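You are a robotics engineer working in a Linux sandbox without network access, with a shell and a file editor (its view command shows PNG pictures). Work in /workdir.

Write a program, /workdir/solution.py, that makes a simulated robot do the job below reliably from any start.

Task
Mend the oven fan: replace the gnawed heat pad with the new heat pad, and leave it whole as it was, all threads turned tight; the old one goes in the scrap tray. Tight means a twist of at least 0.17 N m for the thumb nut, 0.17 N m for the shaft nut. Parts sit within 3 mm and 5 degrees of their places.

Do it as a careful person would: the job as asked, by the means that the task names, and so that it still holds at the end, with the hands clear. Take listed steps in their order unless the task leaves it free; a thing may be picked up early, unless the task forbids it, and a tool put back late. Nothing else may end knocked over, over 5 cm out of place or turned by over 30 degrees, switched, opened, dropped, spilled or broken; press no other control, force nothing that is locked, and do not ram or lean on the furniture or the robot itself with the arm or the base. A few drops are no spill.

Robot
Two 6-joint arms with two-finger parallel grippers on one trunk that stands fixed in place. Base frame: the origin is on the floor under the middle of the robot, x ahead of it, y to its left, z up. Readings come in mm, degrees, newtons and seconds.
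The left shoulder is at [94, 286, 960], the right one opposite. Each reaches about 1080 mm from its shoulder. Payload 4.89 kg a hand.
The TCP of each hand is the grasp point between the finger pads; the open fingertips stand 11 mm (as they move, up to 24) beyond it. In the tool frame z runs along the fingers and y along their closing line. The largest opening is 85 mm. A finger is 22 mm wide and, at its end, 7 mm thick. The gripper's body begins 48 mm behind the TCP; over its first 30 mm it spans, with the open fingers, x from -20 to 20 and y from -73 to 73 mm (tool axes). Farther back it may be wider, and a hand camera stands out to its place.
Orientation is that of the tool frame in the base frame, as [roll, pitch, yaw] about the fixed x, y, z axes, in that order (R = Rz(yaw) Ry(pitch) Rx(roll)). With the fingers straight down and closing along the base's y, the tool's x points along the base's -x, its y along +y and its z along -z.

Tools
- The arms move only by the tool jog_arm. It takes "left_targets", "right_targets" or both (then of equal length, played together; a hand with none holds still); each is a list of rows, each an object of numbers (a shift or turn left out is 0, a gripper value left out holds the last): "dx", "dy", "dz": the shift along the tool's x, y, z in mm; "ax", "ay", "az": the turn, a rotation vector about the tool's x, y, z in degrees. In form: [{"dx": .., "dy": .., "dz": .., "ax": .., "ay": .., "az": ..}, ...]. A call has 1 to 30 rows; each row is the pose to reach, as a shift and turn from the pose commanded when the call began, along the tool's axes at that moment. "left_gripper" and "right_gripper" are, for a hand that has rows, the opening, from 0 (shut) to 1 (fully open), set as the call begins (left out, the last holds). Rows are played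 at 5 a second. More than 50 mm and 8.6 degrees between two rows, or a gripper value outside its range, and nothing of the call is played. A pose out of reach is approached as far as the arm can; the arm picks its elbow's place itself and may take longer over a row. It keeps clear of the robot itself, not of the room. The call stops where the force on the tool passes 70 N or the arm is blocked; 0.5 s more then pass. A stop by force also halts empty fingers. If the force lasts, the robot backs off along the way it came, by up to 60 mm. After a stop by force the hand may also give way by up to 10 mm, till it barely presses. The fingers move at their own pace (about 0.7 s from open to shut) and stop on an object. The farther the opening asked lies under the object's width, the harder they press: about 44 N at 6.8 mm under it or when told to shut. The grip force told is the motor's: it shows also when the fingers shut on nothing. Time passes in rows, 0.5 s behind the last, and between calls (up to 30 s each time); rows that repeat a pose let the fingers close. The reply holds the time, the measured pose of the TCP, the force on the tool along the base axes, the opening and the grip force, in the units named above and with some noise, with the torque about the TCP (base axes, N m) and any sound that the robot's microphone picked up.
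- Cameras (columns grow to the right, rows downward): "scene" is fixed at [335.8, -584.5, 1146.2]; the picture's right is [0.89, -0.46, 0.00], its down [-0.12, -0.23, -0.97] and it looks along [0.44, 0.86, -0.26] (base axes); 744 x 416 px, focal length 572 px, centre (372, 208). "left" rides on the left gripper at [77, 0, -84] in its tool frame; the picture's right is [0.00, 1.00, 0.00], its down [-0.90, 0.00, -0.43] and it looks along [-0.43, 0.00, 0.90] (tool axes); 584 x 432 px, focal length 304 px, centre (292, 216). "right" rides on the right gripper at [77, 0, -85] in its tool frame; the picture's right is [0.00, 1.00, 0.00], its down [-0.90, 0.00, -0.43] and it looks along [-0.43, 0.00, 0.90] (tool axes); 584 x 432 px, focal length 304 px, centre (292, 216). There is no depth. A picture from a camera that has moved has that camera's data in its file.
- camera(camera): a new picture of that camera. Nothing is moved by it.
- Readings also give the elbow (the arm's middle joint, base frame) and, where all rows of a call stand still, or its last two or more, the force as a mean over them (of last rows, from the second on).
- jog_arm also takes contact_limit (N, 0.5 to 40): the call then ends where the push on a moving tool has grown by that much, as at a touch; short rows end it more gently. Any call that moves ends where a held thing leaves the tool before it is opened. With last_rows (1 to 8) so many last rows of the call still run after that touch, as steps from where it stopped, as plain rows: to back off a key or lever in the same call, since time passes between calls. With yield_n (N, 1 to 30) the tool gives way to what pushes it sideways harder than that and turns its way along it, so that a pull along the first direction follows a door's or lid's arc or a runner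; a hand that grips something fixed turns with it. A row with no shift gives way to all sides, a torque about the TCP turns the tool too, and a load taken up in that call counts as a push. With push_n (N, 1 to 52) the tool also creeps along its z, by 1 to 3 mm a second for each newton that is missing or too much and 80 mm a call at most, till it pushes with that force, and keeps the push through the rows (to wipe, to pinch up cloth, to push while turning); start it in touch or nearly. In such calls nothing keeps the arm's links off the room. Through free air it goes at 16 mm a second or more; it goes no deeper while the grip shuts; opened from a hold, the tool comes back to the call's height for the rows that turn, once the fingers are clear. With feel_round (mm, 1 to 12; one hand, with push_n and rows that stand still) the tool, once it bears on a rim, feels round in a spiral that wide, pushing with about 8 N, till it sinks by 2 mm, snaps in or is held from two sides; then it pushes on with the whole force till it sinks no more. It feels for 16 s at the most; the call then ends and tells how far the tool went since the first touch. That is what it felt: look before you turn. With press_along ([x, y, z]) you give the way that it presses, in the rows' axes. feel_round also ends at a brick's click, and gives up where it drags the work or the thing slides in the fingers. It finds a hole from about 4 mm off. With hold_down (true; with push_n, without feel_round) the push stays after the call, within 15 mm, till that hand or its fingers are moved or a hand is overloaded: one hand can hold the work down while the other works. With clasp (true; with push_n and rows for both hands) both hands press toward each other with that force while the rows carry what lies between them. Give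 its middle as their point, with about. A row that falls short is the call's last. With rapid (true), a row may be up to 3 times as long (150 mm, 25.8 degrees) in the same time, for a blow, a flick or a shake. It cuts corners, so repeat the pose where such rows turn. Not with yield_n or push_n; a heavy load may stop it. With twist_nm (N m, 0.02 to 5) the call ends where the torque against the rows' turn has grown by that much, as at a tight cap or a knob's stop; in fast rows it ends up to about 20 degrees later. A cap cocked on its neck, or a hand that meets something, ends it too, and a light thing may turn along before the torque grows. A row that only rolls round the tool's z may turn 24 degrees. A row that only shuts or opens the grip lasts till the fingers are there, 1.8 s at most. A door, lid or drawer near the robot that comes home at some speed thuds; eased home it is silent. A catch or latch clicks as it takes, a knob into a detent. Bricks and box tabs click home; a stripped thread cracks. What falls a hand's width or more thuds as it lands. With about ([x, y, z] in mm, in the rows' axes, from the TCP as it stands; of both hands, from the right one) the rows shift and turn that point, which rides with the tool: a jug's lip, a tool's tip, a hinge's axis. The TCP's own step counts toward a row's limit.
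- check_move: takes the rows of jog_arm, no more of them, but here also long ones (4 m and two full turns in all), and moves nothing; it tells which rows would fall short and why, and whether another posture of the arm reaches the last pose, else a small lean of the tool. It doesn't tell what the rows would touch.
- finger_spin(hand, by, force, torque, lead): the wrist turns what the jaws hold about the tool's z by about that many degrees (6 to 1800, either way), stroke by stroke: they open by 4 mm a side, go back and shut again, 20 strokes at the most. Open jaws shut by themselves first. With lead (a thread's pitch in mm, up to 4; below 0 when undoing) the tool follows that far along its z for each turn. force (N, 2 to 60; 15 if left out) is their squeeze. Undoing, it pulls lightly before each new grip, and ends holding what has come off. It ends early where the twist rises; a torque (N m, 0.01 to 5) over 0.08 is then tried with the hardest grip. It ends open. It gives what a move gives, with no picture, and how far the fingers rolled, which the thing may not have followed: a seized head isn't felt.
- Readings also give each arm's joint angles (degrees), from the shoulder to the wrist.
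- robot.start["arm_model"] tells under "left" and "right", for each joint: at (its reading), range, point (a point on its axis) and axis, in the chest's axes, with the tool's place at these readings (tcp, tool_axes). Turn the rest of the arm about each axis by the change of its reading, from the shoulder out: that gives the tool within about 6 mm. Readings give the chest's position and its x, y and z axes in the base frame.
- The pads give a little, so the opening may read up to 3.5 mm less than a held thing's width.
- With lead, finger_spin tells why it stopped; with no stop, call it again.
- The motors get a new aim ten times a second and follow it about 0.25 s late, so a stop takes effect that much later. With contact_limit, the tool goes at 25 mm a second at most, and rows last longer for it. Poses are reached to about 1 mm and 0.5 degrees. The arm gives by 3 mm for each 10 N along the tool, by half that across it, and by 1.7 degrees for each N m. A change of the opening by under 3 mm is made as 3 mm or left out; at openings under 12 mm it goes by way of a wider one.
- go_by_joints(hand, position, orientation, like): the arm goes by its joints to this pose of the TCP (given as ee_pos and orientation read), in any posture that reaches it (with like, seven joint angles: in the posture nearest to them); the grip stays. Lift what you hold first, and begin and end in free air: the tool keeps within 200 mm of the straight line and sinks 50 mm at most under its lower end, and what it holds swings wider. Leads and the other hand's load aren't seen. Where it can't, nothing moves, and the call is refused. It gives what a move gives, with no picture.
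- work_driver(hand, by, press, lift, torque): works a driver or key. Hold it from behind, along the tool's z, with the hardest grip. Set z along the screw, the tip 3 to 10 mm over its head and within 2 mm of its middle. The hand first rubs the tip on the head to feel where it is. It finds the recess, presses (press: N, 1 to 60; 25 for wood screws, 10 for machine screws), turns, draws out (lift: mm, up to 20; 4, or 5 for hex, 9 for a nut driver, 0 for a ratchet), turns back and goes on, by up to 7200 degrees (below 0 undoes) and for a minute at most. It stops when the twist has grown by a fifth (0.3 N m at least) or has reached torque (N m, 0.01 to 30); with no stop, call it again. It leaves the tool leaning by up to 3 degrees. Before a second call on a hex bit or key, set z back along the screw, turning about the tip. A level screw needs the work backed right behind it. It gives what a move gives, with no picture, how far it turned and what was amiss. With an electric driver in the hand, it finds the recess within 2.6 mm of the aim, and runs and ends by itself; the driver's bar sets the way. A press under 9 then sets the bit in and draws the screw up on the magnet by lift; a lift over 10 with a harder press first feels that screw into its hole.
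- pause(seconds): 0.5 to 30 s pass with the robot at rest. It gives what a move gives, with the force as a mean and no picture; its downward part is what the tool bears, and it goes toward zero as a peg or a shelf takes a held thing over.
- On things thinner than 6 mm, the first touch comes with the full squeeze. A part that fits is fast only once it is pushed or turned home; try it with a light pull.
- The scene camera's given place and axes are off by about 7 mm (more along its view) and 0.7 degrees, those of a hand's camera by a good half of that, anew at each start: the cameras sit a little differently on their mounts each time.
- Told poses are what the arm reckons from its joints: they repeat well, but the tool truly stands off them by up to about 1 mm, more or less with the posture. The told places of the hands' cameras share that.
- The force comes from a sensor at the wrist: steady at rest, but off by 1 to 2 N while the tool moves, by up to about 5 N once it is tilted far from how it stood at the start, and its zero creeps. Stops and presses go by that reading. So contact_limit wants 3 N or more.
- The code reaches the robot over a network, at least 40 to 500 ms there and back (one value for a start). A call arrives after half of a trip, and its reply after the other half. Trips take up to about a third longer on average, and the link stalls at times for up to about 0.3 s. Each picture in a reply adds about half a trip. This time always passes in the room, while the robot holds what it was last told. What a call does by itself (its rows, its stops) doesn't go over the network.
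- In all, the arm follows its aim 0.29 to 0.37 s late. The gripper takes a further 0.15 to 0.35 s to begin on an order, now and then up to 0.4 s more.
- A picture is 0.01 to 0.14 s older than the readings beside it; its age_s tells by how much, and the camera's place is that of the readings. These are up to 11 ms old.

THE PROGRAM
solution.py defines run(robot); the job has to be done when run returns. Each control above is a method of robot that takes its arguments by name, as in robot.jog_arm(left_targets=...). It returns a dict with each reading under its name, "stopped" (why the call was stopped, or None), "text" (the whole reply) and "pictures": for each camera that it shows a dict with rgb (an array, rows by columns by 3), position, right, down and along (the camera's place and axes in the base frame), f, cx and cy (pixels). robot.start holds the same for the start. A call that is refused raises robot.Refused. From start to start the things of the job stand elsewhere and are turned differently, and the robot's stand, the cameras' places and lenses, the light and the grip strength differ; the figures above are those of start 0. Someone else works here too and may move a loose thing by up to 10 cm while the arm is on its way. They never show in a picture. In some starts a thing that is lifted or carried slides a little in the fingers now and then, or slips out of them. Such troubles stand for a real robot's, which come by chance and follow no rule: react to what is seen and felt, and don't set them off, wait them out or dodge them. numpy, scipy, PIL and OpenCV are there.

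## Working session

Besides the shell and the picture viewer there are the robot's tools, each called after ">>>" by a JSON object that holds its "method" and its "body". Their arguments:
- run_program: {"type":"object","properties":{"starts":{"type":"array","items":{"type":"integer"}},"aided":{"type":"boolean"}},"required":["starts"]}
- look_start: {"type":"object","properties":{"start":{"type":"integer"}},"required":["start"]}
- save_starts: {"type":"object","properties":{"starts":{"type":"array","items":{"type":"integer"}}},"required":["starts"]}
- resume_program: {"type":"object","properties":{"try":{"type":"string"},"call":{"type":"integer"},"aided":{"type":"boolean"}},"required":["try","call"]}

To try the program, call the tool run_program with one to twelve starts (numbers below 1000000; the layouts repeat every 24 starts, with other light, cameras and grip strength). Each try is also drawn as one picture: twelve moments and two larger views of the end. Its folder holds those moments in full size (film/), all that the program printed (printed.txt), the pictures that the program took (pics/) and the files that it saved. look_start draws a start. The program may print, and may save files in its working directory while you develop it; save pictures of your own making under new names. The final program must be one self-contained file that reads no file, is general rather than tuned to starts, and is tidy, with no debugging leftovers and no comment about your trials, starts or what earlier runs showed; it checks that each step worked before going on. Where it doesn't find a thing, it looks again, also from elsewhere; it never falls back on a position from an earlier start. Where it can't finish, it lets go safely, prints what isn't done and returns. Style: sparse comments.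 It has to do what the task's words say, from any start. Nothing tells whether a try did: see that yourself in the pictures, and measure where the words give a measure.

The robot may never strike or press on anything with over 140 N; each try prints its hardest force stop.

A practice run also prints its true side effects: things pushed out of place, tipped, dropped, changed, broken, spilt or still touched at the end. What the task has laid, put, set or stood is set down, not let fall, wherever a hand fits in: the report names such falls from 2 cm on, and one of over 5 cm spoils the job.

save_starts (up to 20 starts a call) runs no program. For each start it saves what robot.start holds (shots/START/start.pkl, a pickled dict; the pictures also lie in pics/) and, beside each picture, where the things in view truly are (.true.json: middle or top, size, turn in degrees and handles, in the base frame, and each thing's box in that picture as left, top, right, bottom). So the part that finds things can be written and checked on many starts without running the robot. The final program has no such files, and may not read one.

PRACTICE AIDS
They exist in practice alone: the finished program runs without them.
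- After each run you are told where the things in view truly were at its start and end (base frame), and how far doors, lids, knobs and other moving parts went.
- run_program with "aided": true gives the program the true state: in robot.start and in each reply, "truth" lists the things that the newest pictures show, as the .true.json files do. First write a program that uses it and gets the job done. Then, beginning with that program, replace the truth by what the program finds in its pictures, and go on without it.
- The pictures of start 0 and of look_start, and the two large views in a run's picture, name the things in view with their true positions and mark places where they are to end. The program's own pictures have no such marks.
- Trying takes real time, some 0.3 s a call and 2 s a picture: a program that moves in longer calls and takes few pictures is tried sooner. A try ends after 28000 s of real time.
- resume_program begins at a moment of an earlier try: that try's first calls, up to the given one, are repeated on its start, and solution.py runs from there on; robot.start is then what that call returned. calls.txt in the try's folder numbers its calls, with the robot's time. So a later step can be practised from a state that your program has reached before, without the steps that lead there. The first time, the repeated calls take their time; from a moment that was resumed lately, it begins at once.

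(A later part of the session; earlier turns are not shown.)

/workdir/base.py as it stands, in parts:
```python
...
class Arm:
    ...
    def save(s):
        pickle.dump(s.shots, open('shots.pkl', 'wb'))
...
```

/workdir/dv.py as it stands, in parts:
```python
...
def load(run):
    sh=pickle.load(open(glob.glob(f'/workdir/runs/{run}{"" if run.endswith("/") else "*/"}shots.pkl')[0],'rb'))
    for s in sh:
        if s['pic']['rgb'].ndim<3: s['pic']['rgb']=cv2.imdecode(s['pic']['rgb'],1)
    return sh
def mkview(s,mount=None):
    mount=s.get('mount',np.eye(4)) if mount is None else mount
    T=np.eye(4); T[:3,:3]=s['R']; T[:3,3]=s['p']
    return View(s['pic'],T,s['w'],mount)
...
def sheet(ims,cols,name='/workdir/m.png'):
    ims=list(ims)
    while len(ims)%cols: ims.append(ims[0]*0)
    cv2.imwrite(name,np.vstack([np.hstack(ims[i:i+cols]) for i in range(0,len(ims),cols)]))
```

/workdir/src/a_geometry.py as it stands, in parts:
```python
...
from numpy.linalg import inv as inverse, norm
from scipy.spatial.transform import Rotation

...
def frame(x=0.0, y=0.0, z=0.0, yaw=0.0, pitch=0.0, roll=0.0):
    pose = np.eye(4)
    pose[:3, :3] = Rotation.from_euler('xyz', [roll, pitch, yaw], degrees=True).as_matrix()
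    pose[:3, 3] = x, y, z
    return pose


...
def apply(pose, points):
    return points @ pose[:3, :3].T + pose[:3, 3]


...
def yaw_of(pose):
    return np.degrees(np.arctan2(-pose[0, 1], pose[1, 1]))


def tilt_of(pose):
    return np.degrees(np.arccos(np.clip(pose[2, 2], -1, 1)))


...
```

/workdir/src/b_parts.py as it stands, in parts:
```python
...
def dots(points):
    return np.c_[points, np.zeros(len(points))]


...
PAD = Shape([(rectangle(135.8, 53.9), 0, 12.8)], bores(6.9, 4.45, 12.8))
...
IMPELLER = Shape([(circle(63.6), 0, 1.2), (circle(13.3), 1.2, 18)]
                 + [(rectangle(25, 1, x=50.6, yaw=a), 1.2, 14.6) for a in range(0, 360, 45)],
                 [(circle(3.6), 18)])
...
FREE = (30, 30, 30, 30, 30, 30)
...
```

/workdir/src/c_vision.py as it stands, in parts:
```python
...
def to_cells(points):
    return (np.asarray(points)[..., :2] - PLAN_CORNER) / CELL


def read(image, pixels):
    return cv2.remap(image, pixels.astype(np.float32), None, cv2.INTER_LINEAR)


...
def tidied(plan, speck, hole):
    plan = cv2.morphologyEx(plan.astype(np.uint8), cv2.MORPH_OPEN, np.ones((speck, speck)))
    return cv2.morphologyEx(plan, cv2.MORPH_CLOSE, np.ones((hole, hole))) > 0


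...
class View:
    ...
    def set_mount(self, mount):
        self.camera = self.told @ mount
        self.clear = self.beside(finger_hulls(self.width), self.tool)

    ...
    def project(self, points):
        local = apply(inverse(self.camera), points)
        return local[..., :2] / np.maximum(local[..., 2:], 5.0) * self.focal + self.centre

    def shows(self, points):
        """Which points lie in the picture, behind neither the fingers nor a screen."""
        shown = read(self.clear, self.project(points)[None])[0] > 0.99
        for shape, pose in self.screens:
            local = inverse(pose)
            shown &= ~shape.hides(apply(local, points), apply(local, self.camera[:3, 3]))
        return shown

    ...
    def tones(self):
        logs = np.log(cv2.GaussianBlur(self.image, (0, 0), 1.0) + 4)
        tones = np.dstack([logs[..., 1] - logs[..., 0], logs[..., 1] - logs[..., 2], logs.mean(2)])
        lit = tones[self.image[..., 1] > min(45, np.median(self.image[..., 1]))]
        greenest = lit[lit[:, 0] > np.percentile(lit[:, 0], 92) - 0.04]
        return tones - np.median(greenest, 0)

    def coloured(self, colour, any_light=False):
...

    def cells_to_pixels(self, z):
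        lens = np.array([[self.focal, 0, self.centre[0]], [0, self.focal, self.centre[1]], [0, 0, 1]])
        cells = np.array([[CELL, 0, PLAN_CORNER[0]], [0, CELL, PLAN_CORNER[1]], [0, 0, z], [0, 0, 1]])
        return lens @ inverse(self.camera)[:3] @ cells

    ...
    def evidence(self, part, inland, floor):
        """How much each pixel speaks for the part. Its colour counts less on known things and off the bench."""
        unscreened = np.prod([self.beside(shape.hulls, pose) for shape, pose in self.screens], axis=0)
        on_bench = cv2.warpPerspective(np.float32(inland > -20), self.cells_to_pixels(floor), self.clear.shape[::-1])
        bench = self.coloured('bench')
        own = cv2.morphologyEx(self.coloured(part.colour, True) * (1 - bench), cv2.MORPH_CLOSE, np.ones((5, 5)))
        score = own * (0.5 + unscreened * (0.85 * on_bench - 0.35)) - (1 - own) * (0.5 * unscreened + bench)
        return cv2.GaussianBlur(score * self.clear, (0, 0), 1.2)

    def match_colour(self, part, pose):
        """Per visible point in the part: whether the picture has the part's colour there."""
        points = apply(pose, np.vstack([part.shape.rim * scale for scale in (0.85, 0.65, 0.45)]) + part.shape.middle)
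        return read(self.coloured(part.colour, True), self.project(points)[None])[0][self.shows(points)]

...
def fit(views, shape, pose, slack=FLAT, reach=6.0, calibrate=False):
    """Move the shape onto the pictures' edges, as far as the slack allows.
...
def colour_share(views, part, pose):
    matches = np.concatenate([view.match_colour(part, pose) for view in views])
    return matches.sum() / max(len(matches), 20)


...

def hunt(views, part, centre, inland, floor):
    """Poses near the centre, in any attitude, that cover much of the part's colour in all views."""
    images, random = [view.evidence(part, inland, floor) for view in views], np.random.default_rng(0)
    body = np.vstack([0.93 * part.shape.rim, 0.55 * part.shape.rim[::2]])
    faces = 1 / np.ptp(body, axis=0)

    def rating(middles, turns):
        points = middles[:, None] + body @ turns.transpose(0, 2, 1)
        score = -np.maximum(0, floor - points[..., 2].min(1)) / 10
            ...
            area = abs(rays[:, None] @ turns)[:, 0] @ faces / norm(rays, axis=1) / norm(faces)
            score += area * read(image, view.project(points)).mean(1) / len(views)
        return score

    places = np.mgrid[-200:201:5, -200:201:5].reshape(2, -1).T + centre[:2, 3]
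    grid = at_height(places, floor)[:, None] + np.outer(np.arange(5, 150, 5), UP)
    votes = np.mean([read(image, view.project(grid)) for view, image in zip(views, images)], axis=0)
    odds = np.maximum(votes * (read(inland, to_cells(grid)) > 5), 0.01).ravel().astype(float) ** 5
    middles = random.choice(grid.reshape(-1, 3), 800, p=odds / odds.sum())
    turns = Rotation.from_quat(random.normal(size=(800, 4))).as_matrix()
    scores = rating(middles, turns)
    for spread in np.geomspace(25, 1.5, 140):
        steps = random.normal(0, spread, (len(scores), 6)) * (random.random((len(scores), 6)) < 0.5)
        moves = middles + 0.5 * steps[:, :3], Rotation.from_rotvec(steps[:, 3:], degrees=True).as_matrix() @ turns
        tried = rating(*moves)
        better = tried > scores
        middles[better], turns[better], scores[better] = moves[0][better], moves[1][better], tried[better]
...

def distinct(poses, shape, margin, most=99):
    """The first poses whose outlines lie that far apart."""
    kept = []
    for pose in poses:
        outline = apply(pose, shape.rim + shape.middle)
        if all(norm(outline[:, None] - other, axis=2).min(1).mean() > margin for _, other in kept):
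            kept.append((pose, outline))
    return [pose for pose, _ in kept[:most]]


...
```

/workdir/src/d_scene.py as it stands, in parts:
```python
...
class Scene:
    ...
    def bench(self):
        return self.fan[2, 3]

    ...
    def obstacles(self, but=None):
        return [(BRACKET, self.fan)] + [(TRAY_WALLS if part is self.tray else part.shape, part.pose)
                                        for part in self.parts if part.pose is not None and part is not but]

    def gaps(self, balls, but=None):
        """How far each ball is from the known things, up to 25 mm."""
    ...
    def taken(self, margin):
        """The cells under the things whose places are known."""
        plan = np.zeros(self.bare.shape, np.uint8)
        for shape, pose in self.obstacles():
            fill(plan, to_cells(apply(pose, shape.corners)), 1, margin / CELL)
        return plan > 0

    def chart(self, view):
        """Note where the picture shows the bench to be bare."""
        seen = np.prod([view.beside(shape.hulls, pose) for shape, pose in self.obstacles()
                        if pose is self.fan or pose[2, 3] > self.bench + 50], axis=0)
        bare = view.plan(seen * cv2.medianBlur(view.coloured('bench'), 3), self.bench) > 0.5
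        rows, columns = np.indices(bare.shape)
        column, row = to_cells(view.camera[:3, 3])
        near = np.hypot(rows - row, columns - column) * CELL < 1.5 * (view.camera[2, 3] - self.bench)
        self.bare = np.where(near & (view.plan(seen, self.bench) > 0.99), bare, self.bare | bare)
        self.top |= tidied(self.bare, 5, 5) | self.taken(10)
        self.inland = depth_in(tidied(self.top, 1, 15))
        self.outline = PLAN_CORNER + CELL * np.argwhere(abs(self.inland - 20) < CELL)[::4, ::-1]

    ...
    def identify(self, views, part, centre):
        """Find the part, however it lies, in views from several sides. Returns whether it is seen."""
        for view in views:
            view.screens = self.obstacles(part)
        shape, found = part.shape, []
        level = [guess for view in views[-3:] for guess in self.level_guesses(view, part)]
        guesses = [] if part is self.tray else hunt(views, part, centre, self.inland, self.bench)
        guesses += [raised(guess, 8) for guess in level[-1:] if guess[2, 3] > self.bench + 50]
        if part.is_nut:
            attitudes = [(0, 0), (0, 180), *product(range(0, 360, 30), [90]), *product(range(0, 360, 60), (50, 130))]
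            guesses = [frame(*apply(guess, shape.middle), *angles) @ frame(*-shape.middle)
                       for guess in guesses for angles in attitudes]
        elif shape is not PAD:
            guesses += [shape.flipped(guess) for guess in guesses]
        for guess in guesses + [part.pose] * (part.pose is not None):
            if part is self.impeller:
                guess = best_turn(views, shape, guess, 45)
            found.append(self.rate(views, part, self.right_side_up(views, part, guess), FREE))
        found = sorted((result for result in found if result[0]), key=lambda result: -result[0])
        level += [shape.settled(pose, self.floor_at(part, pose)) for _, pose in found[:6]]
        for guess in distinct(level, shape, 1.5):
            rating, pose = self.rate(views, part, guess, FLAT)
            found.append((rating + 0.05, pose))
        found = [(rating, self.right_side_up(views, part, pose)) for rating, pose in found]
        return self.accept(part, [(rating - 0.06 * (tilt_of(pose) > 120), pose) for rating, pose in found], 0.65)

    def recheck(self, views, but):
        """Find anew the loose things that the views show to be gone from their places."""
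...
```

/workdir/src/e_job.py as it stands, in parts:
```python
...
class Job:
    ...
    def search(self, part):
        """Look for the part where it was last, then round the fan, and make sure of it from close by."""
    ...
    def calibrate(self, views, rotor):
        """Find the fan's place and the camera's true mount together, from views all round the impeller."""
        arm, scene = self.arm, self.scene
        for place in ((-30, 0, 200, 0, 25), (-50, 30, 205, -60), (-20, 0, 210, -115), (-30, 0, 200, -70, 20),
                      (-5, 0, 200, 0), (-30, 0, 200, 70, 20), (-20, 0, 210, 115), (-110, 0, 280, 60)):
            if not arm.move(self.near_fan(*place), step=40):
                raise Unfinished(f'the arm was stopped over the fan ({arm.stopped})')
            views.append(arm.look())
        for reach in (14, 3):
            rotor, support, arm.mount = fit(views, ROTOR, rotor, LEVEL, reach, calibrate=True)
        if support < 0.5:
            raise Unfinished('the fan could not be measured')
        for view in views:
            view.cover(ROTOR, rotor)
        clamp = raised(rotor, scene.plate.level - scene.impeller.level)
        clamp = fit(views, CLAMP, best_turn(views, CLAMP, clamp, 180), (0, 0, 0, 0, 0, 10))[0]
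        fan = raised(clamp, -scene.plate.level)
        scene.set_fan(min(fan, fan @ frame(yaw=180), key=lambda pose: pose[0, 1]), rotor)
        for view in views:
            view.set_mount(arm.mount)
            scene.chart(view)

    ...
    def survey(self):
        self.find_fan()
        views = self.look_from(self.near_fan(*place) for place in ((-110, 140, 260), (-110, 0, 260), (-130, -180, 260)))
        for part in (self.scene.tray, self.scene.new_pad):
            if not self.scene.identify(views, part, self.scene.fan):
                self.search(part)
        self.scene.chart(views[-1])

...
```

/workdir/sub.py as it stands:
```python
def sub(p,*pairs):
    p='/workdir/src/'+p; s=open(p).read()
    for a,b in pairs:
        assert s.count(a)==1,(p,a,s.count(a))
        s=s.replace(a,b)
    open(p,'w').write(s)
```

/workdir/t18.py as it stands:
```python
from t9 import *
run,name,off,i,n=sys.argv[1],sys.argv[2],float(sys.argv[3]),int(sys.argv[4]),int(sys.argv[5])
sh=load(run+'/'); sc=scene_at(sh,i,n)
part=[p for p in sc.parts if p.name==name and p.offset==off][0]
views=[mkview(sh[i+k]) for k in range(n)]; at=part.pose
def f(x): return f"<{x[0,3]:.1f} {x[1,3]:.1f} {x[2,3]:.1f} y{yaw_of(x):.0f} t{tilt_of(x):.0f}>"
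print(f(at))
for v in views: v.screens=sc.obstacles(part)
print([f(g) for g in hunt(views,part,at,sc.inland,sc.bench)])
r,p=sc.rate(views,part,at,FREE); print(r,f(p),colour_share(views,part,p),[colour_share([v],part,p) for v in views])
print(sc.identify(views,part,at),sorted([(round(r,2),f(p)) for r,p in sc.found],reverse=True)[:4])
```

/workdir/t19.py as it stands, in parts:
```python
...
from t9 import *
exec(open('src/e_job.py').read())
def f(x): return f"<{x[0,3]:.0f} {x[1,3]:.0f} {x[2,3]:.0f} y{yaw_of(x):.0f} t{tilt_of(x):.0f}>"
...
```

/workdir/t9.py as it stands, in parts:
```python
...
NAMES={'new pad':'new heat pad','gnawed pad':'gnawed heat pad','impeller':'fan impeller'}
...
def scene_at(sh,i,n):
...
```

View /workdir/m.png

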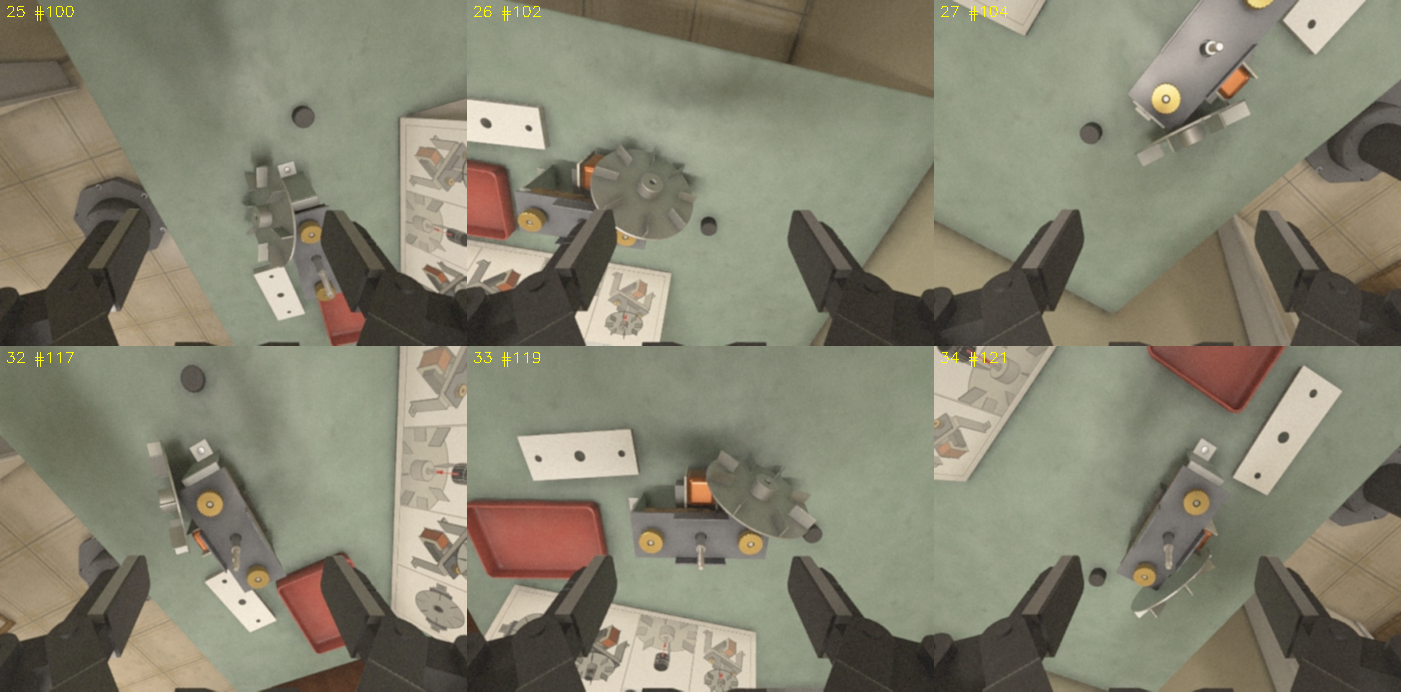

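```bash
cd /workdir && cat > t22.py <<'EOF'
from t9 import *
sh=load('031_start38/')
def f(x): return f"<{x[0,3]:.1f} {x[1,3]:.1f} {x[2,3]:.1f} y{yaw_of(x):.0f} t{tilt_of(x):.0f}>"
print([t for t in sh[26]['truth'] if 'impeller' in t['name']])
sc=scene_at(sh,25,3); part=sc.impeller
views=[mkview(sh[k]) for k in (25,26,27)]
for v in views: v.screens=sc.obstacles(part)
best=[]
for az in range(140,221,10):
  for sp in range(0,45,9):
    g=frame(769,364,802,az,72)@frame(yaw=sp)@frame(z=-9)
    p,s,_=fit(views,IMPELLER,g,FREE); best.append((s,p))
s,p=max(best,key=lambda r:r[0]); print(s,f(p),sorted([round(b[0],2) for b in best])[-12:])
np.save('imp38.npy',p)
ims=[]
for k in (25,26,27,32,33,34):
    v=mkview(sh[k]); v.screens=sc.obstacles(part)
    pts=apply(p,np.vstack([IMPELLER.rim*sc_ for sc_ in (.85,.65,.45)])+IMPELLER.middle)
    t=read(v.tones,v.project(pts)[None])[0][v.shows(pts)]
    print(k,np.percentile(t,(15,50,85),axis=0).T.round(3).tolist(),colour_share([v],part,p))
    im=np.dstack([v.coloured('light',True)*255,v.coloured('bench')*140,np.clip(-v.tones[...,0]*2500,0,255)]).astype(np.uint8)
    ims.append(cv2.resize(im,None,fx=.8,fy=.8))
sheet(ims,3)
print([f(g) for g in hunt(views,part,part.pose,sc.inland,sc.bench)])
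EOF
sed -n 10,40p t9.py; python t22.py
```

```text
    for l in open(f'/workdir/runs/{run}/log.txt'):
        m=re.search(r'REST (.+?)([+-]52)? views (\d+) at (\S+) (\S+) (\S+)',l)
        if m: yield m[1],m[2],int(m[3]),frame(float(m[4]),float(m[5]),float(m[6]))
def scene_at(sh,i,n):
    sc=Scene(); f=sh[i]['fan']; sc.fan=f if f[0,1]<0 else f@frame(yaw=180)
    for k in range(2,i+n):
        if sh[k]['fan'] is None or k<10 and sh[k]['poses'][0] is None:
            if k<2 or norm(sh[k]['p'][:2]-f[:2,3])>160: continue
            poses=sh[10]['poses'] if sh[10]['poses'][0] is not None else sh[11]['poses']
        else: poses=sh[k]['poses']
        for j,(p,q) in enumerate(zip(sc.parts,poses)): p.pose=None if j==sh[k]['held'] else q
        sc.chart(mkview(sh[k],sh[i]['mount']))
    for p in sc.parts: p.fitted=p.pose is not None and p.pose[2,3]>sc.bench+50
    return sc
if __name__=='__main__':
  ims=[]
  for run in sys.argv[2:]:
    only=None
    if ':' in run: run,only=run.split(':'); only=list(map(int,only.split(',')))
    sh=load(run+'/'); done={}
    for name,off,i,at in cases(run):
        sc=scene_at(sh,i,5)
        part=[p for p in sc.parts if p.name==name and (off is None or p.offset==float(off))][0]
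        for j,q in done.items(): sc.parts[j].pose=q
        if only and i not in only:
            tr=[t for k in range(5) for t in (sh[i+k]['truth'] or []) if t['name']==NAMES.get(name,name) and 'centre' in t]
            if tr:
                t=min(tr,key=lambda t:norm(t['centre'][:2]-at[:2,3])); done[sc.parts.index(part)]=frame(*t['centre'][:2],t['foot_top_z'][0],t['yaw'])
            continue
        views=[mkview(sh[i+k]) for k in eval(sys.argv[1])]
        t0=time.time(); ok=sc.identify(views,part,at); dt=time.time()-t0
[{'name': 'fan impeller', 'centre': [769.0, 364.0, 802.0], 'size': [128.0, 128.0, 18.0], 'yaw': -106.0, 'tilt': 72, 'foot_top_z': [724.0, 879.0]}]
0.5081787020784112 <775.8 362.2 799.3 y164 t72> [np.float64(0.32), np.float64(0.32), np.float64(0.34), np.float64(0.34), np.float64(0.36), np.float64(0.36), np.float64(0.38), np.float64(0.4), np.float64(0.51), np.float64(0.51), np.float64(0.51), np.float64(0.51)]
25 [[-0.108, -0.078, -0.036], [-0.056, -0.002, 0.021], [-0.478, -0.364, -0.2]] 0.66851807
26 [[-0.113, -0.081, -0.044], [-0.021, 0.004, 0.026], [-0.468, -0.362, -0.303]] 0.6811386
27 [[-0.127, -0.113, -0.084], [-0.062, -0.021, 0.011], [-0.45, -0.236, -0.056]] 0.9117703
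32 [[-0.122, -0.109, -0.093], [-0.059, -0.024, -0.001], [-0.225, -0.153, 0.053]] 0.99470353
33 [[-0.103, -0.076, -0.035], [-0.028, 0.011, 0.031], [-0.516, -0.381, -0.283]] 0.6681858
34 [[-0.043, -0.001, 0.017], [0.001, 0.02, 0.043], [-0.618, -0.497, -0.293]] 0.079286024
['<800.3 319.1 803.6 y-35 t140>', '<805.6 317.4 795.9 y-163 t50>', '<807.0 312.2 789.4 y-73 t49>', '<808.2 309.0 792.1 y174 t125>', '<810.5 320.9 789.8 y-17 t55>', '<808.3 313.6 800.2 y-22 t127>']
```

View /workdir/m.png

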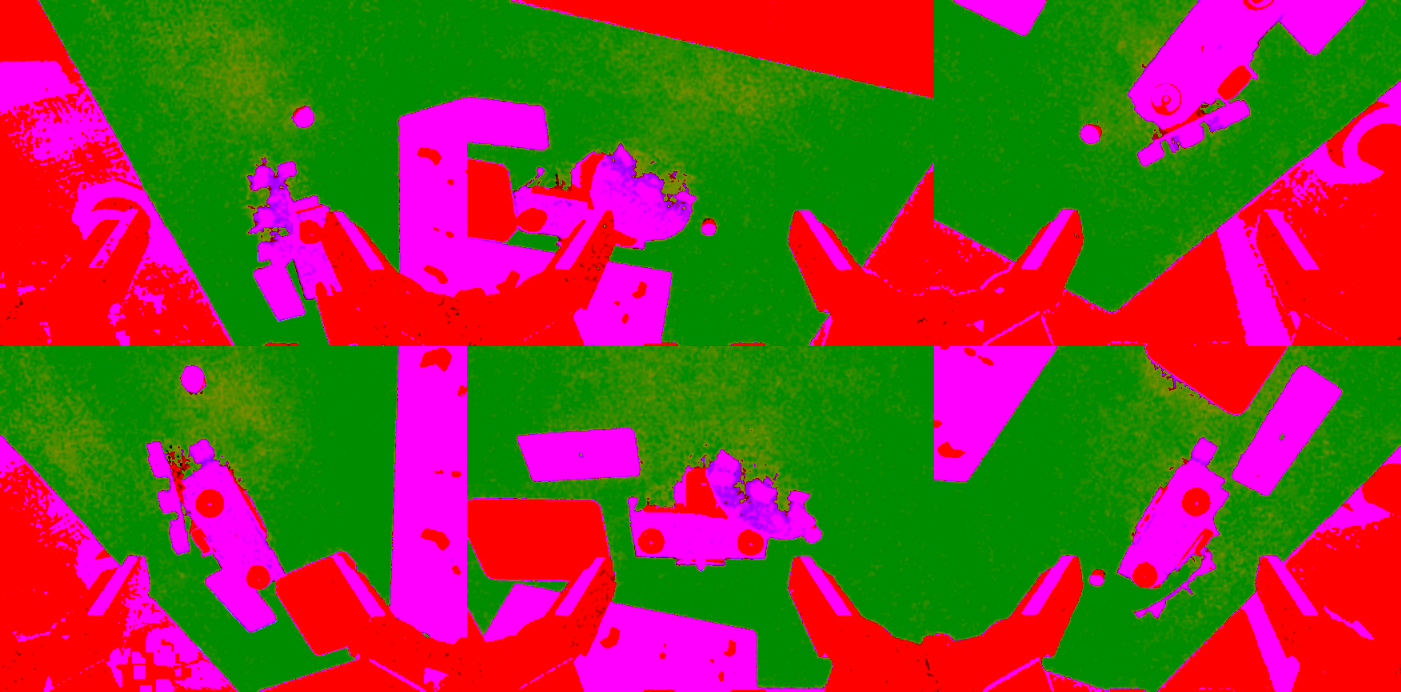

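```bash
cd /workdir && ls runs | grep -E "^020" | tr '\n' ' '; sed -n 40,60p t9.py; (time python t9.py "(0,2,4)" $(ls runs | grep -E "^020")) > base9.txt 2>&1; tail -70 base9.txt | cut -c1-200
```

```text
020_start10 020_start11 020_start12 020_start13 020_start14 020_start15 020_start16 020_start17 020_start18 020_start19 020_start3 020_start8         t0=time.time(); ok=sc.identify(views,part,at); dt=time.time()-t0
        done[sc.parts.index(part)]=part.pose
        tr=[t for k in range(5) for t in (sh[i+k]['truth'] or []) if t['name']==NAMES.get(name,name) and 'centre' in t]
        s=''
        if ok:
            c=apply(part.pose,np.array([0,0,part.shape.corners[:,2].max()/2]))
            s=f'{c.round()} tilt {tilt_of(part.pose):.0f} yaw {yaw_of(part.pose):.0f}'
            if tr: t=min(tr,key=lambda t:norm(t['centre']-c)); s+=f"  | err {norm(t['centre']-c):.1f} T {t['centre']} t{t['tilt']} y{t['yaw']}"
            if only is None or i in only: ims.append(draw(views[len(views)//2],[(part.shape,part.pose)],2,(380,380),text=f'{run} {i}'))
        rs=sorted([(round(float(r),2),round(tilt_of(p)),round(norm((p-part.pose)[:3,3])) if ok else 0) for r,p in sc.found],reverse=True)
        print(run,i,name,ok,s,f'{dt:.1f}s',*rs[:5],flush=True)
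  sheet(ims,5)
020_start10 13 shaft nut True [798. 408. 750.] tilt 0 yaw 0  | err 1.7 T [797.0, 407.0, 749.0] t0 y-43.0 5.6s (1.11, 0, 0) (1.11, 0, 0) (1.07, 1, 0) (1.07, 1, 0) (1.07, 1, 0)
020_start10 22 impeller True [869. 298. 860.] tilt 0 yaw 93  | err 1.3 T [868.0, 297.0, 859.0] t0 y-87.0 7.6s (1.04, 0, 0) (1.0, 0, 0) (1.0, 0, 0) (1.0, 0, 0) (1.0, 0, 0)
020_start11 13 shaft nut True [817. 248. 882.] tilt 0 yaw 64  | err 1.1 T [818.0, 247.0, 883.0] t0 y82.0 5.2s (1.07, 0, 0) (1.03, 1, 0) (1.03, 1, 0) (1.02, 1, 0) (1.02, 1, 0)
020_start11 22 impeller True [817. 247. 859.] tilt 0 yaw 97  | err 1.4 T [818.0, 246.0, 859.0] t0 y-83.0 7.1s (1.09, 0, 0) (1.05, 0, 0) (1.05, 0, 0) (1.05, 0, 0) (1.05, 0, 0)
020_start12 13 shaft nut True [942. 405. 749.] tilt 0 yaw 12  | err 1.1 T [941.0, 405.0, 749.0] t0 y-32.0 3.3s (1.12, 0, 0) (1.08, 3, 1) (1.08, 3, 1) (1.08, 3, 1) (1.08, 3, 1)
020_start12 22 impeller True [784. 415. 749.] tilt 0 yaw 50  | err 0.9 T [783.0, 416.0, 749.0] t0 y-85.0 7.9s (1.17, 0, 0) (1.17, 0, 0) (1.12, 0, 0) (1.12, 0, 0) (1.12, 0, 0)
020_start12 28 thumb nut True [893. 453. 747.] tilt 0 yaw 12  | err 1.0 T [893.0, 454.0, 747.0] t0 y75.0 5.4s (1.18, 0, 0) (1.18, 0, 0) (1.14, 2, 0) (1.0, 9, 2) (0.88, 16, 3)
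020_start12 34 thumb nut True [825. 197. 747.] tilt 0 yaw 11  | err 0.7 T [825.0, 198.0, 747.0] t0 y169.0 3.3s (1.15, 0, 0) (1.11, 2, 1) (1.09, 2, 1) (1.07, 3, 1) (0.8, 31, 5)
020_start12 43 clamp plate True [720. 268. 748.] tilt 180 yaw 85  | err 1.0 T [720.0, 269.0, 748.0] t180 y-95.0 5.9s (0.95, 180, 0) (0.91, 180, 0) (0.9, 180, 0) (0.9, 180, 0) (0.9, 180, 0)
020_start12 52 gnawed pad True [914. 122. 768.] tilt 19 yaw 78  | err 1.1 T [914.0, 123.0, 769.0] t19 y-102.0 4.5s (0.97, 19, 0) (0.97, 19, 0) (0.97, 19, 0) (0.97, 19, 0) (0.97, 19, 0)
020_start12 61 new pad True [783. 193. 747.] tilt 0 yaw 90  | err 0.7 T [783.0, 193.0, 746.0] t0 y-91.0 5.6s (1.18, 0, 0) (1.18, 0, 0) (1.18, 0, 0) (1.13, 0, 0) (1.13, 0, 0)
020_start15 13 shaft nut True [864. 222. 856.] tilt 7 yaw 7  | err 1.3 T [863.0, 222.0, 857.0] t5 y82.0 3.0s (0.9, 7, 0) (0.9, 7, 0) (0.89, 9, 1) (0.89, 9, 1) (0.89, 6, 0)
020_start15 22 impeller True [819. 247. 859.] tilt 5 yaw 52  | err 1.2 T [818.0, 247.0, 859.0] t5 y-83.0 8.0s (0.93, 5, 0) (0.93, 5, 0) (0.93, 5, 0) (0.93, 5, 0) (0.93, 5, 0)
020_start15 82 new pad True [727. 141. 746.] tilt 0 yaw 90  | err 1.0 T [726.0, 141.0, 746.0] t0 y90.0 4.5s (1.06, 0, 0) (1.06, 0, 0) (1.06, 0, 0) (1.06, 0, 0) (1.01, 1, 0)
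020_start16 13 shaft nut True [873. 276. 749.] tilt 180 yaw -14 3.2s (1.05, 180, 0) (1.05, 180, 0) (1.0, 178, 0) (1.0, 178, 0) (0.79, 0, 402)
020_start16 22 impeller False  7.0s (0.05, 0, 0) (0.05, 0, 0)
020_start16 28 thumb nut True [859. 222. 747.] tilt 0 yaw 4 4.4s (1.19, 0, 0) (1.16, 1, 1) (1.07, 7, 2) (1.03, 6, 1) (0.85, 34, 5)
020_start17 14 shaft nut True [894. 262. 749.] tilt 0 yaw 9  | err 0.8 T [893.0, 262.0, 749.0] t0 y79.0 5.5s (1.05, 0, 0) (1.05, 0, 0) (1.04, 0, 1) (1.01, 3, 0) (1.01, 3, 0)
020_start17 23 impeller True [819. 346. 859.] tilt 0 yaw 90  | err 0.7 T [818.0, 346.0, 859.0] t0 y-90.0 7.4s (1.03, 0, 0) (0.98, 0, 0) (0.98, 0, 0) (0.98, 0, 0) (0.98, 0, 0)
020_start18 13 shaft nut True [931. 345. 752.] tilt 88 yaw -135  | err 1.4 T [931.0, 346.0, 753.0] t90 y134.0 3.1s (0.97, 88, 0) (0.97, 88, 0) (0.97, 88, 0) (0.97, 88, 0) (0.94, 90, 2)
020_start18 22 impeller True [759. 320. 750.] tilt 0 yaw 141  | err 0.9 T [759.0, 321.0, 749.0] t0 y-129.0 7.6s (1.1, 0, 0) (1.09, 0, 0) (1.09, 0, 0) (1.05, 0, 0) (1.05, 0, 0)
020_start18 28 thumb nut True [843. 388. 747.] tilt 0 yaw 24  | err 0.4 T [843.0, 388.0, 747.0] t0 y-3.0 4.0s (1.12, 0, 0) (1.12, 0, 0) (1.09, 1, 1) (1.03, 6, 2) (0.87, 19, 4)
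020_start18 34 thumb nut True [746. 194. 753.] tilt 90 yaw -155  | err 1.2 T [746.0, 195.0, 752.0] t90 y116.0 3.2s (0.82, 90, 2) (0.82, 90, 0) (0.82, 90, 0) (0.81, 90, 2) (0.77, 91, 18)
020_start18 43 clamp plate True [963. 393. 749.] tilt 0 yaw -69  | err 0.9 T [963.0, 394.0, 748.0] t0 y-69.0 5.0s (0.92, 0, 0) (0.92, 0, 0) (0.92, 0, 0) (0.92, 0, 0) (0.87, 0, 1)
020_start18 52 gnawed pad True [933. -11. 751.] tilt 0 yaw 91  | err 1.2 T [933.0, -10.0, 750.0] t0 y-89.0 4.6s (0.91, 0, 0) (0.91, 0, 0) (0.91, 0, 0) (0.91, 0, 0) (0.87, 1, 1)
020_start18 61 new pad True [798. 141. 747.] tilt 0 yaw 79  | err 1.5 T [798.0, 142.0, 746.0] t0 y-102.0 5.5s (1.14, 0, 0) (1.14, 0, 0) (1.14, 0, 0) (1.14, 0, 0) (1.11, 0, 1)
020_start19 13 shaft nut True [845. 454. 749.] tilt 0 yaw -0  | err 1.3 T [845.0, 455.0, 749.0] t0 y59.0 3.4s (1.09, 0, 0) (1.06, 2, 1) (1.06, 2, 1) (1.05, 2, 1) (1.05, 2, 1)
020_start19 22 impeller True [918. 519. 749.] tilt 0 yaw 133  | err 0.9 T [918.0, 520.0, 749.0] t0 y-92.0 7.1s (1.17, 0, 0) (1.17, 0, 0) (1.13, 0, 1) (1.13, 0, 1) (1.13, 0, 1)
020_start19 28 thumb nut True [811. 351. 747.] tilt 180 yaw 16  | err 1.2 T [810.0, 352.0, 747.0] t180 y-24.0 3.4s (1.09, 180, 0) (1.04, 177, 0) (0.85, 0, 14) (0.85, 0, 14) (0.85, 0, 14)
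020_start19 34 thumb nut True [918. 293. 838.] tilt 0 yaw 12  | err 2.1 T [918.0, 295.0, 839.0] t0 y36.0 3.2s (1.1, 2, 0) (0.77, 44, 7) (0.75, 69, 10) (0.73, 70, 10) (0.73, 38, 6)
020_start19 43 clamp plate True [919. 345. 826.] tilt 172 yaw 92  | err 14.0 T [919.0, 348.0, 840.0] t8 y-87.0 5.8s (0.83, 172, 0) (0.8, 8, 5) (0.71, 0, 11) (0.68, 7, 11) (0.66, 177, 5)
020_start19 64 new pad True [861. 266. 776.] tilt 26 yaw -78  | err 1.3 T [861.0, 267.0, 776.0] t26 y-78.0 5.1s (1.17, 26, 0) (1.17, 26, 0) (1.17, 26, 0) (1.17, 26, 0) (1.17, 26, 0)
020_start3 14 shaft nut True [ 906. -362.  748.] tilt 0 yaw -8  | err 1.6 T [907.0, -362.0, 749.0] t0 y9.0 3.7s (1.05, 0, 0) (0.05, 0, 399) (0.05, 0, 287) (0.05, 0, 280) (0.05, 0, 276)
020_start3 23 impeller True [ 893. -122.  858.] tilt 0 yaw 50  | err 1.3 T [894.0, -121.0, 859.0] t0 y-129.0 5.9s (1.04, 0, 0) (0.99, 0, 0) (0.99, 0, 0) (0.99, 0, 0) (0.99, 0, 0)
020_start3 50 new pad True [ 770. -161.  746.] tilt 0 yaw 49  | err 1.4 T [771.0, -162.0, 746.0] t0 y50.0 4.1s (1.24, 0, 0) (1.24, 0, 0) (1.24, 0, 0) (1.2, 0, 0) (1.2, 0, 0)
020_start8 13 shaft nut True [818. 297. 883.] tilt 0 yaw 89  | err 0.5 T [818.0, 297.0, 883.0] t0 y82.0 5.0s (0.97, 0, 0) (0.92, 1, 0) (0.92, 1, 0) (0.92, 0, 0) (0.92, 0, 0)
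020_start8 22 impeller True [818. 296. 859.] tilt 0 yaw 96 7.2s (1.04, 0, 0) (1.0, 1, 0) (1.0, 1, 0) (1.0, 1, 0) (1.0, 1, 0)
020_start8 49 new pad True [750.  98. 746.] tilt 0 yaw 92 5.1s (1.1, 0, 0) (1.1, 0, 0) (1.1, 0, 0) (1.1, 0, 0) (1.05, 0, 0)

real	4m2.437s
user	4m4.519s
sys	0m1.044s
```

```bash
cd /workdir && cat > t23.py <<'EOF'
# replay of the logged identify calls after drops
from t9 import *
from multiprocessing import Pool
def f(x): return f"<{x[0,3]:.0f} {x[1,3]:.0f} {x[2,3]:.0f} t{tilt_of(x):.0f}>"
def one(run):
    cv2.setNumThreads(1); out=[]; todo=[]; n=0
    for l in open(f'runs/{run}/log.txt'):
        if re.search(r'(remove|refit|scrap) RAISED Slipped',l): n=2
        m=re.search(r'identify \((.*?)\) (.+?)([+-]52)? <(\S+) (\S+) (\S+) .*?> -> (\w+) <(\S+) (\S+) (\S+) y\S+ t(\S+)>',l)
        if m and n: n-=1; todo.append(m)
    if not todo: return out
    sh=load(run+'/')
    for m in todo:
        ids=[int(x[4:]) for x in m[1].split()]; sc=scene_at(sh,ids[0],len(ids))
        part=[p for p in sc.parts if p.name==m[2] and (m[3] is None or p.offset==float(m[3]))][0]; part.fitted=False
        views=[mkview(sh[k]) for k in ids]; at=frame(*map(float,m.group(4,5,6))); t0=time.time()
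        before=[p.pose for p in sc.parts]; sc.recheck(views,part)
        moved=[f'{p.name} {f(b)}->{f(p.pose)}' for p,b in zip(sc.parts,before) if p.pose is not b]
        ok=sc.identify(views,part,at)
        tr=[t for k in ids for t in (sh[k]['truth'] or []) if t['name']==NAMES.get(m[2],m[2]) and 'centre' in t]
        c=apply(part.pose,np.array([0,0,part.shape.corners[:,2].max()/2])); s='no truth'; bad=False
        if tr:
            t=min(tr,key=lambda t:norm(t['centre']-c)); dt=abs(tilt_of(part.pose)-t['tilt']); dt=min(dt,abs(180-tilt_of(part.pose)-t['tilt'])) if part.shape is PAD else dt
            s=f"err {norm(t['centre']-c):.1f} dt {dt:.0f} T {t['centre']} t{t['tilt']}"; bad=norm(t['centre']-c)>3 or dt>8
        old=np.array(m.group(8,9,10),float); diff=norm(old-part.pose[:3,3])>3 or ok!=(m[7]=='True')
        line=f"{'BAD ' if bad or not ok else 'ok  '}{'DIFF' if diff else '    '} {run} {ids[0]}+{len(ids)} {m[2]} {ok} {f(part.pose)} {max(r for r,_ in sc.found):.2f} {s} was {m[7]} {old} t{m[11]} {time.time()-t0:.0f}s {moved or ''}"
        print(line,flush=True)
if __name__=='__main__':
    runs=[r.split('/')[-1] for p in sys.argv[1:] for r in sorted(glob.glob(f'runs/{p}*'))]
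    with Pool(2) as P: P.map(one,runs,1)
EOF
python - <<'EOF'
from sub import sub
s=open('src/c_vision.py').read()
a=s.index('def hunt('); b=s.index('def distinct(')
s=s[:a]+'''def hunt(views, part, centre, scene):
    """Poses near the centre, in any attitude, that cover much of the part's colour in all views."""
    images, random = [view.evidence(part, scene.inland, scene.bench) for view in views], np.random.default_rng(0)
    body = np.vstack([0.93 * part.shape.rim, 0.55 * part.shape.rim[::2]])
    faces = 1 / np.ptp(body, axis=0)
    block = np.moveaxis(np.mgrid[-200:201:5, -200:201:5, 5:150:5], 0, -1) + (*centre[:2, 3], scene.bench)
    grid = block.reshape(-1, block.shape[2], 3)
    solid = scene.gaps(dots(grid.reshape(-1, 3)), part).reshape(block.shape[:3]) < -2

    def rating(middles, turns):
        points = middles[:, None] + body @ turns.transpose(0, 2, 1)
        score = -np.maximum(0, scene.bench - points[..., 2].min(1)) / 10
        score -= np.maximum(0, 20 - read(scene.inland, to_cells(points)).mean(1)) / 40
        score -= 2 * map_coordinates(solid, (points - grid[0, 0]).T / 5, order=0).mean(0)
        for view, image in zip(views, images):
            rays = middles - view.camera[:3, 3]
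            area = abs(rays[:, None] @ turns)[:, 0] @ faces / norm(rays, axis=1) / norm(faces)
            score += area * read(image, view.project(points)).mean(1) / len(views)
        return score

    votes = np.mean([read(image, view.project(grid)) for view, image in zip(views, images)], axis=0)
    odds = np.maximum(votes * (read(scene.inland, to_cells(grid)) > 5), 0.01).ravel().astype(float) ** 5
'''+s[s.index('    middles = random.choice'):]
open('src/c_vision.py','w').write(s)
sub('a_geometry.py',('from scipy.spatial','from scipy.ndimage import map_coordinates\nfrom scipy.spatial'))
sub('c_vision.py',
('''    def cells_to_pixels(''','''    def shade(self, part):
        """Dark green may be shaded bench, or a steep metal face that mirrors the bench."""
        return self.coloured('bench') * (self.tones[..., 2] < -0.28) * (part.colour in ('light', 'grey'))

    def cells_to_pixels('''),
('''        return cv2.GaussianBlur(score * self.clear, (0, 0), 1.2)''','''        return cv2.GaussianBlur(score * self.clear * (1 - self.shade(part)), (0, 0), 1.2)'''),
('''        return read(self.coloured(part.colour, True), self.project(points)[None])[0][self.shows(points)]''',
'''        own = np.maximum(self.coloured(part.colour, True), self.shade(part) / 2)
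        return read(own, self.project(points)[None])[0][self.shows(points)]'''))
sub('d_scene.py',('hunt(views, part, centre, self.inland, self.bench)','hunt(views, part, centre, self)'),
('''    def chart(self, view):
        """Note where the picture shows the bench to be bare."""''','''    def chart(self, view, under_things=False):
        """Note where the picture shows the bench to be bare, and so how far its top goes."""'''),
('tidied(self.bare, 5, 5) | self.taken(10)','tidied(self.bare, 5, 5) | (under_things and self.taken(10))'))
sub('e_job.py',('''            view.set_mount(arm.mount)
            scene.chart(view)''','''            view.set_mount(arm.mount)
            scene.chart(view, under_things=True)'''),
('self.scene.chart(views[-1])','self.scene.chart(views[-1], under_things=True)'))
s=open('t9.py').read().replace("sc.chart(mkview(sh[k],sh[i]['mount']))","sc.chart(mkview(sh[k],sh[i]['mount']),k<16)"); open('t9.py','w').write(s)
EOF
sed -i 's/hunt(views,part,part.pose,sc.inland,sc.bench)/hunt(views,part,part.pose,sc)/' t22.py; sed -i 's/hunt(views,part,at,sc.inland,sc.bench)/hunt(views,part,at,sc)/' t18.py
python t23.py 031_start38 030_start30; python t18.py 031_start38 impeller 0 25 3;  python t18.py 031_start38 impeller 0 32 3
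```

```text
ok       031_start38 14+3 shaft nut True <853 457 741 t0> 1.11 err 1.0 dt 0 T [853.0, 456.0, 749.0] t0 was True [852.6 456.8 740.9] t0.0 4s 
ok       030_start30 26+3 thumb nut True <836 295 826 t0> 1.06 err 0.7 dt 0 T [836.0, 294.0, 833.0] t0 was True [835.7 294.5 825.9] t0.0 4s 
ok       031_start38 17+4 shaft nut True <852 457 741 t0> 1.10 err 1.0 dt 0 T [853.0, 456.0, 749.0] t0 was True [852.3 456.6 740.9] t0.0 5s 
ok       030_start30 29+4 thumb nut True <836 294 826 t0> 1.06 err 0.4 dt 0 T [836.0, 294.0, 833.0] t0 was True [835.7 294.1 826. ] t0.0 5s 
ok  DIFF 030_start30 40+3 thumb nut True <740 128 753 t90> 0.96 err 1.0 dt 0 T [738.0, 121.0, 752.0] t90 was False [796.1 109.5 810.8] t0.0 8s ['shaft nut <742 128 740 t0>-><707 118 740 t0>']
BAD      031_start38 25+3 impeller True <1158 359 741 t0> 0.69 err 392.4 dt 72 T [769.0, 364.0, 802.0] t72 was True [1157.6  359.3  740.9] t0.0 9s 
ok  DIFF 030_start30 43+3 thumb nut True <740 129 753 t90> 0.92 err 1.7 dt 0 T [738.0, 121.0, 752.0] t90 was False [796.1 109.5 810.8] t0.0 8s ['shaft nut <742 128 740 t0>-><707 119 740 t0>']
BAD      031_start38 28+4 impeller False <1158 359 741 t0> 0.05 err 392.1 dt 72 T [769.0, 364.0, 802.0] t72 was False [1157.6  359.3  740.9] t0.0 11s 
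<750.1 422.7 851.1 y-0 t0>
['<797.3 325.7 814.8 y104 t134>', '<787.0 344.1 801.6 y106 t48>', '<782.1 344.3 806.4 y-30 t53>', '<798.2 331.5 824.9 y-80 t40>', '<798.0 331.1 834.2 y145 t42>', '<788.0 353.0 797.7 y126 t127>']
0.0 <750.1 422.7 851.1 y-0 t0> 0.2168127 [np.float32(0.29556614), np.float32(0.30508423), np.float32(0.049787734)]
True [(np.float64(0.69), '<1157.8 359.3 740.9 y-6 t0>'), (np.float64(0.05), '<818.1 297.3 850.9 y90 t0>'), (np.float64(0.05), '<1023.6 358.8 740.9 y-1 t0>')]
<1157.6 359.3 740.9 y-7 t0>
['<1037.6 312.7 803.6 y159 t85>', '<1038.3 308.3 803.0 y-8 t95>', '<1040.2 322.6 804.4 y160 t95>', '<1034.4 295.0 804.3 y169 t94>', '<1030.6 287.5 808.7 y157 t87>', '<1027.9 279.8 804.5 y168 t85>']
0.0 <1159.5 354.8 742.1 y-15 t6> 0.89470005 [np.float32(0.4), np.float32(0.88153756), np.float32(0.5)]
False [(np.float64(0.05), '<817.8 297.8 850.9 y89 t0>')]
```

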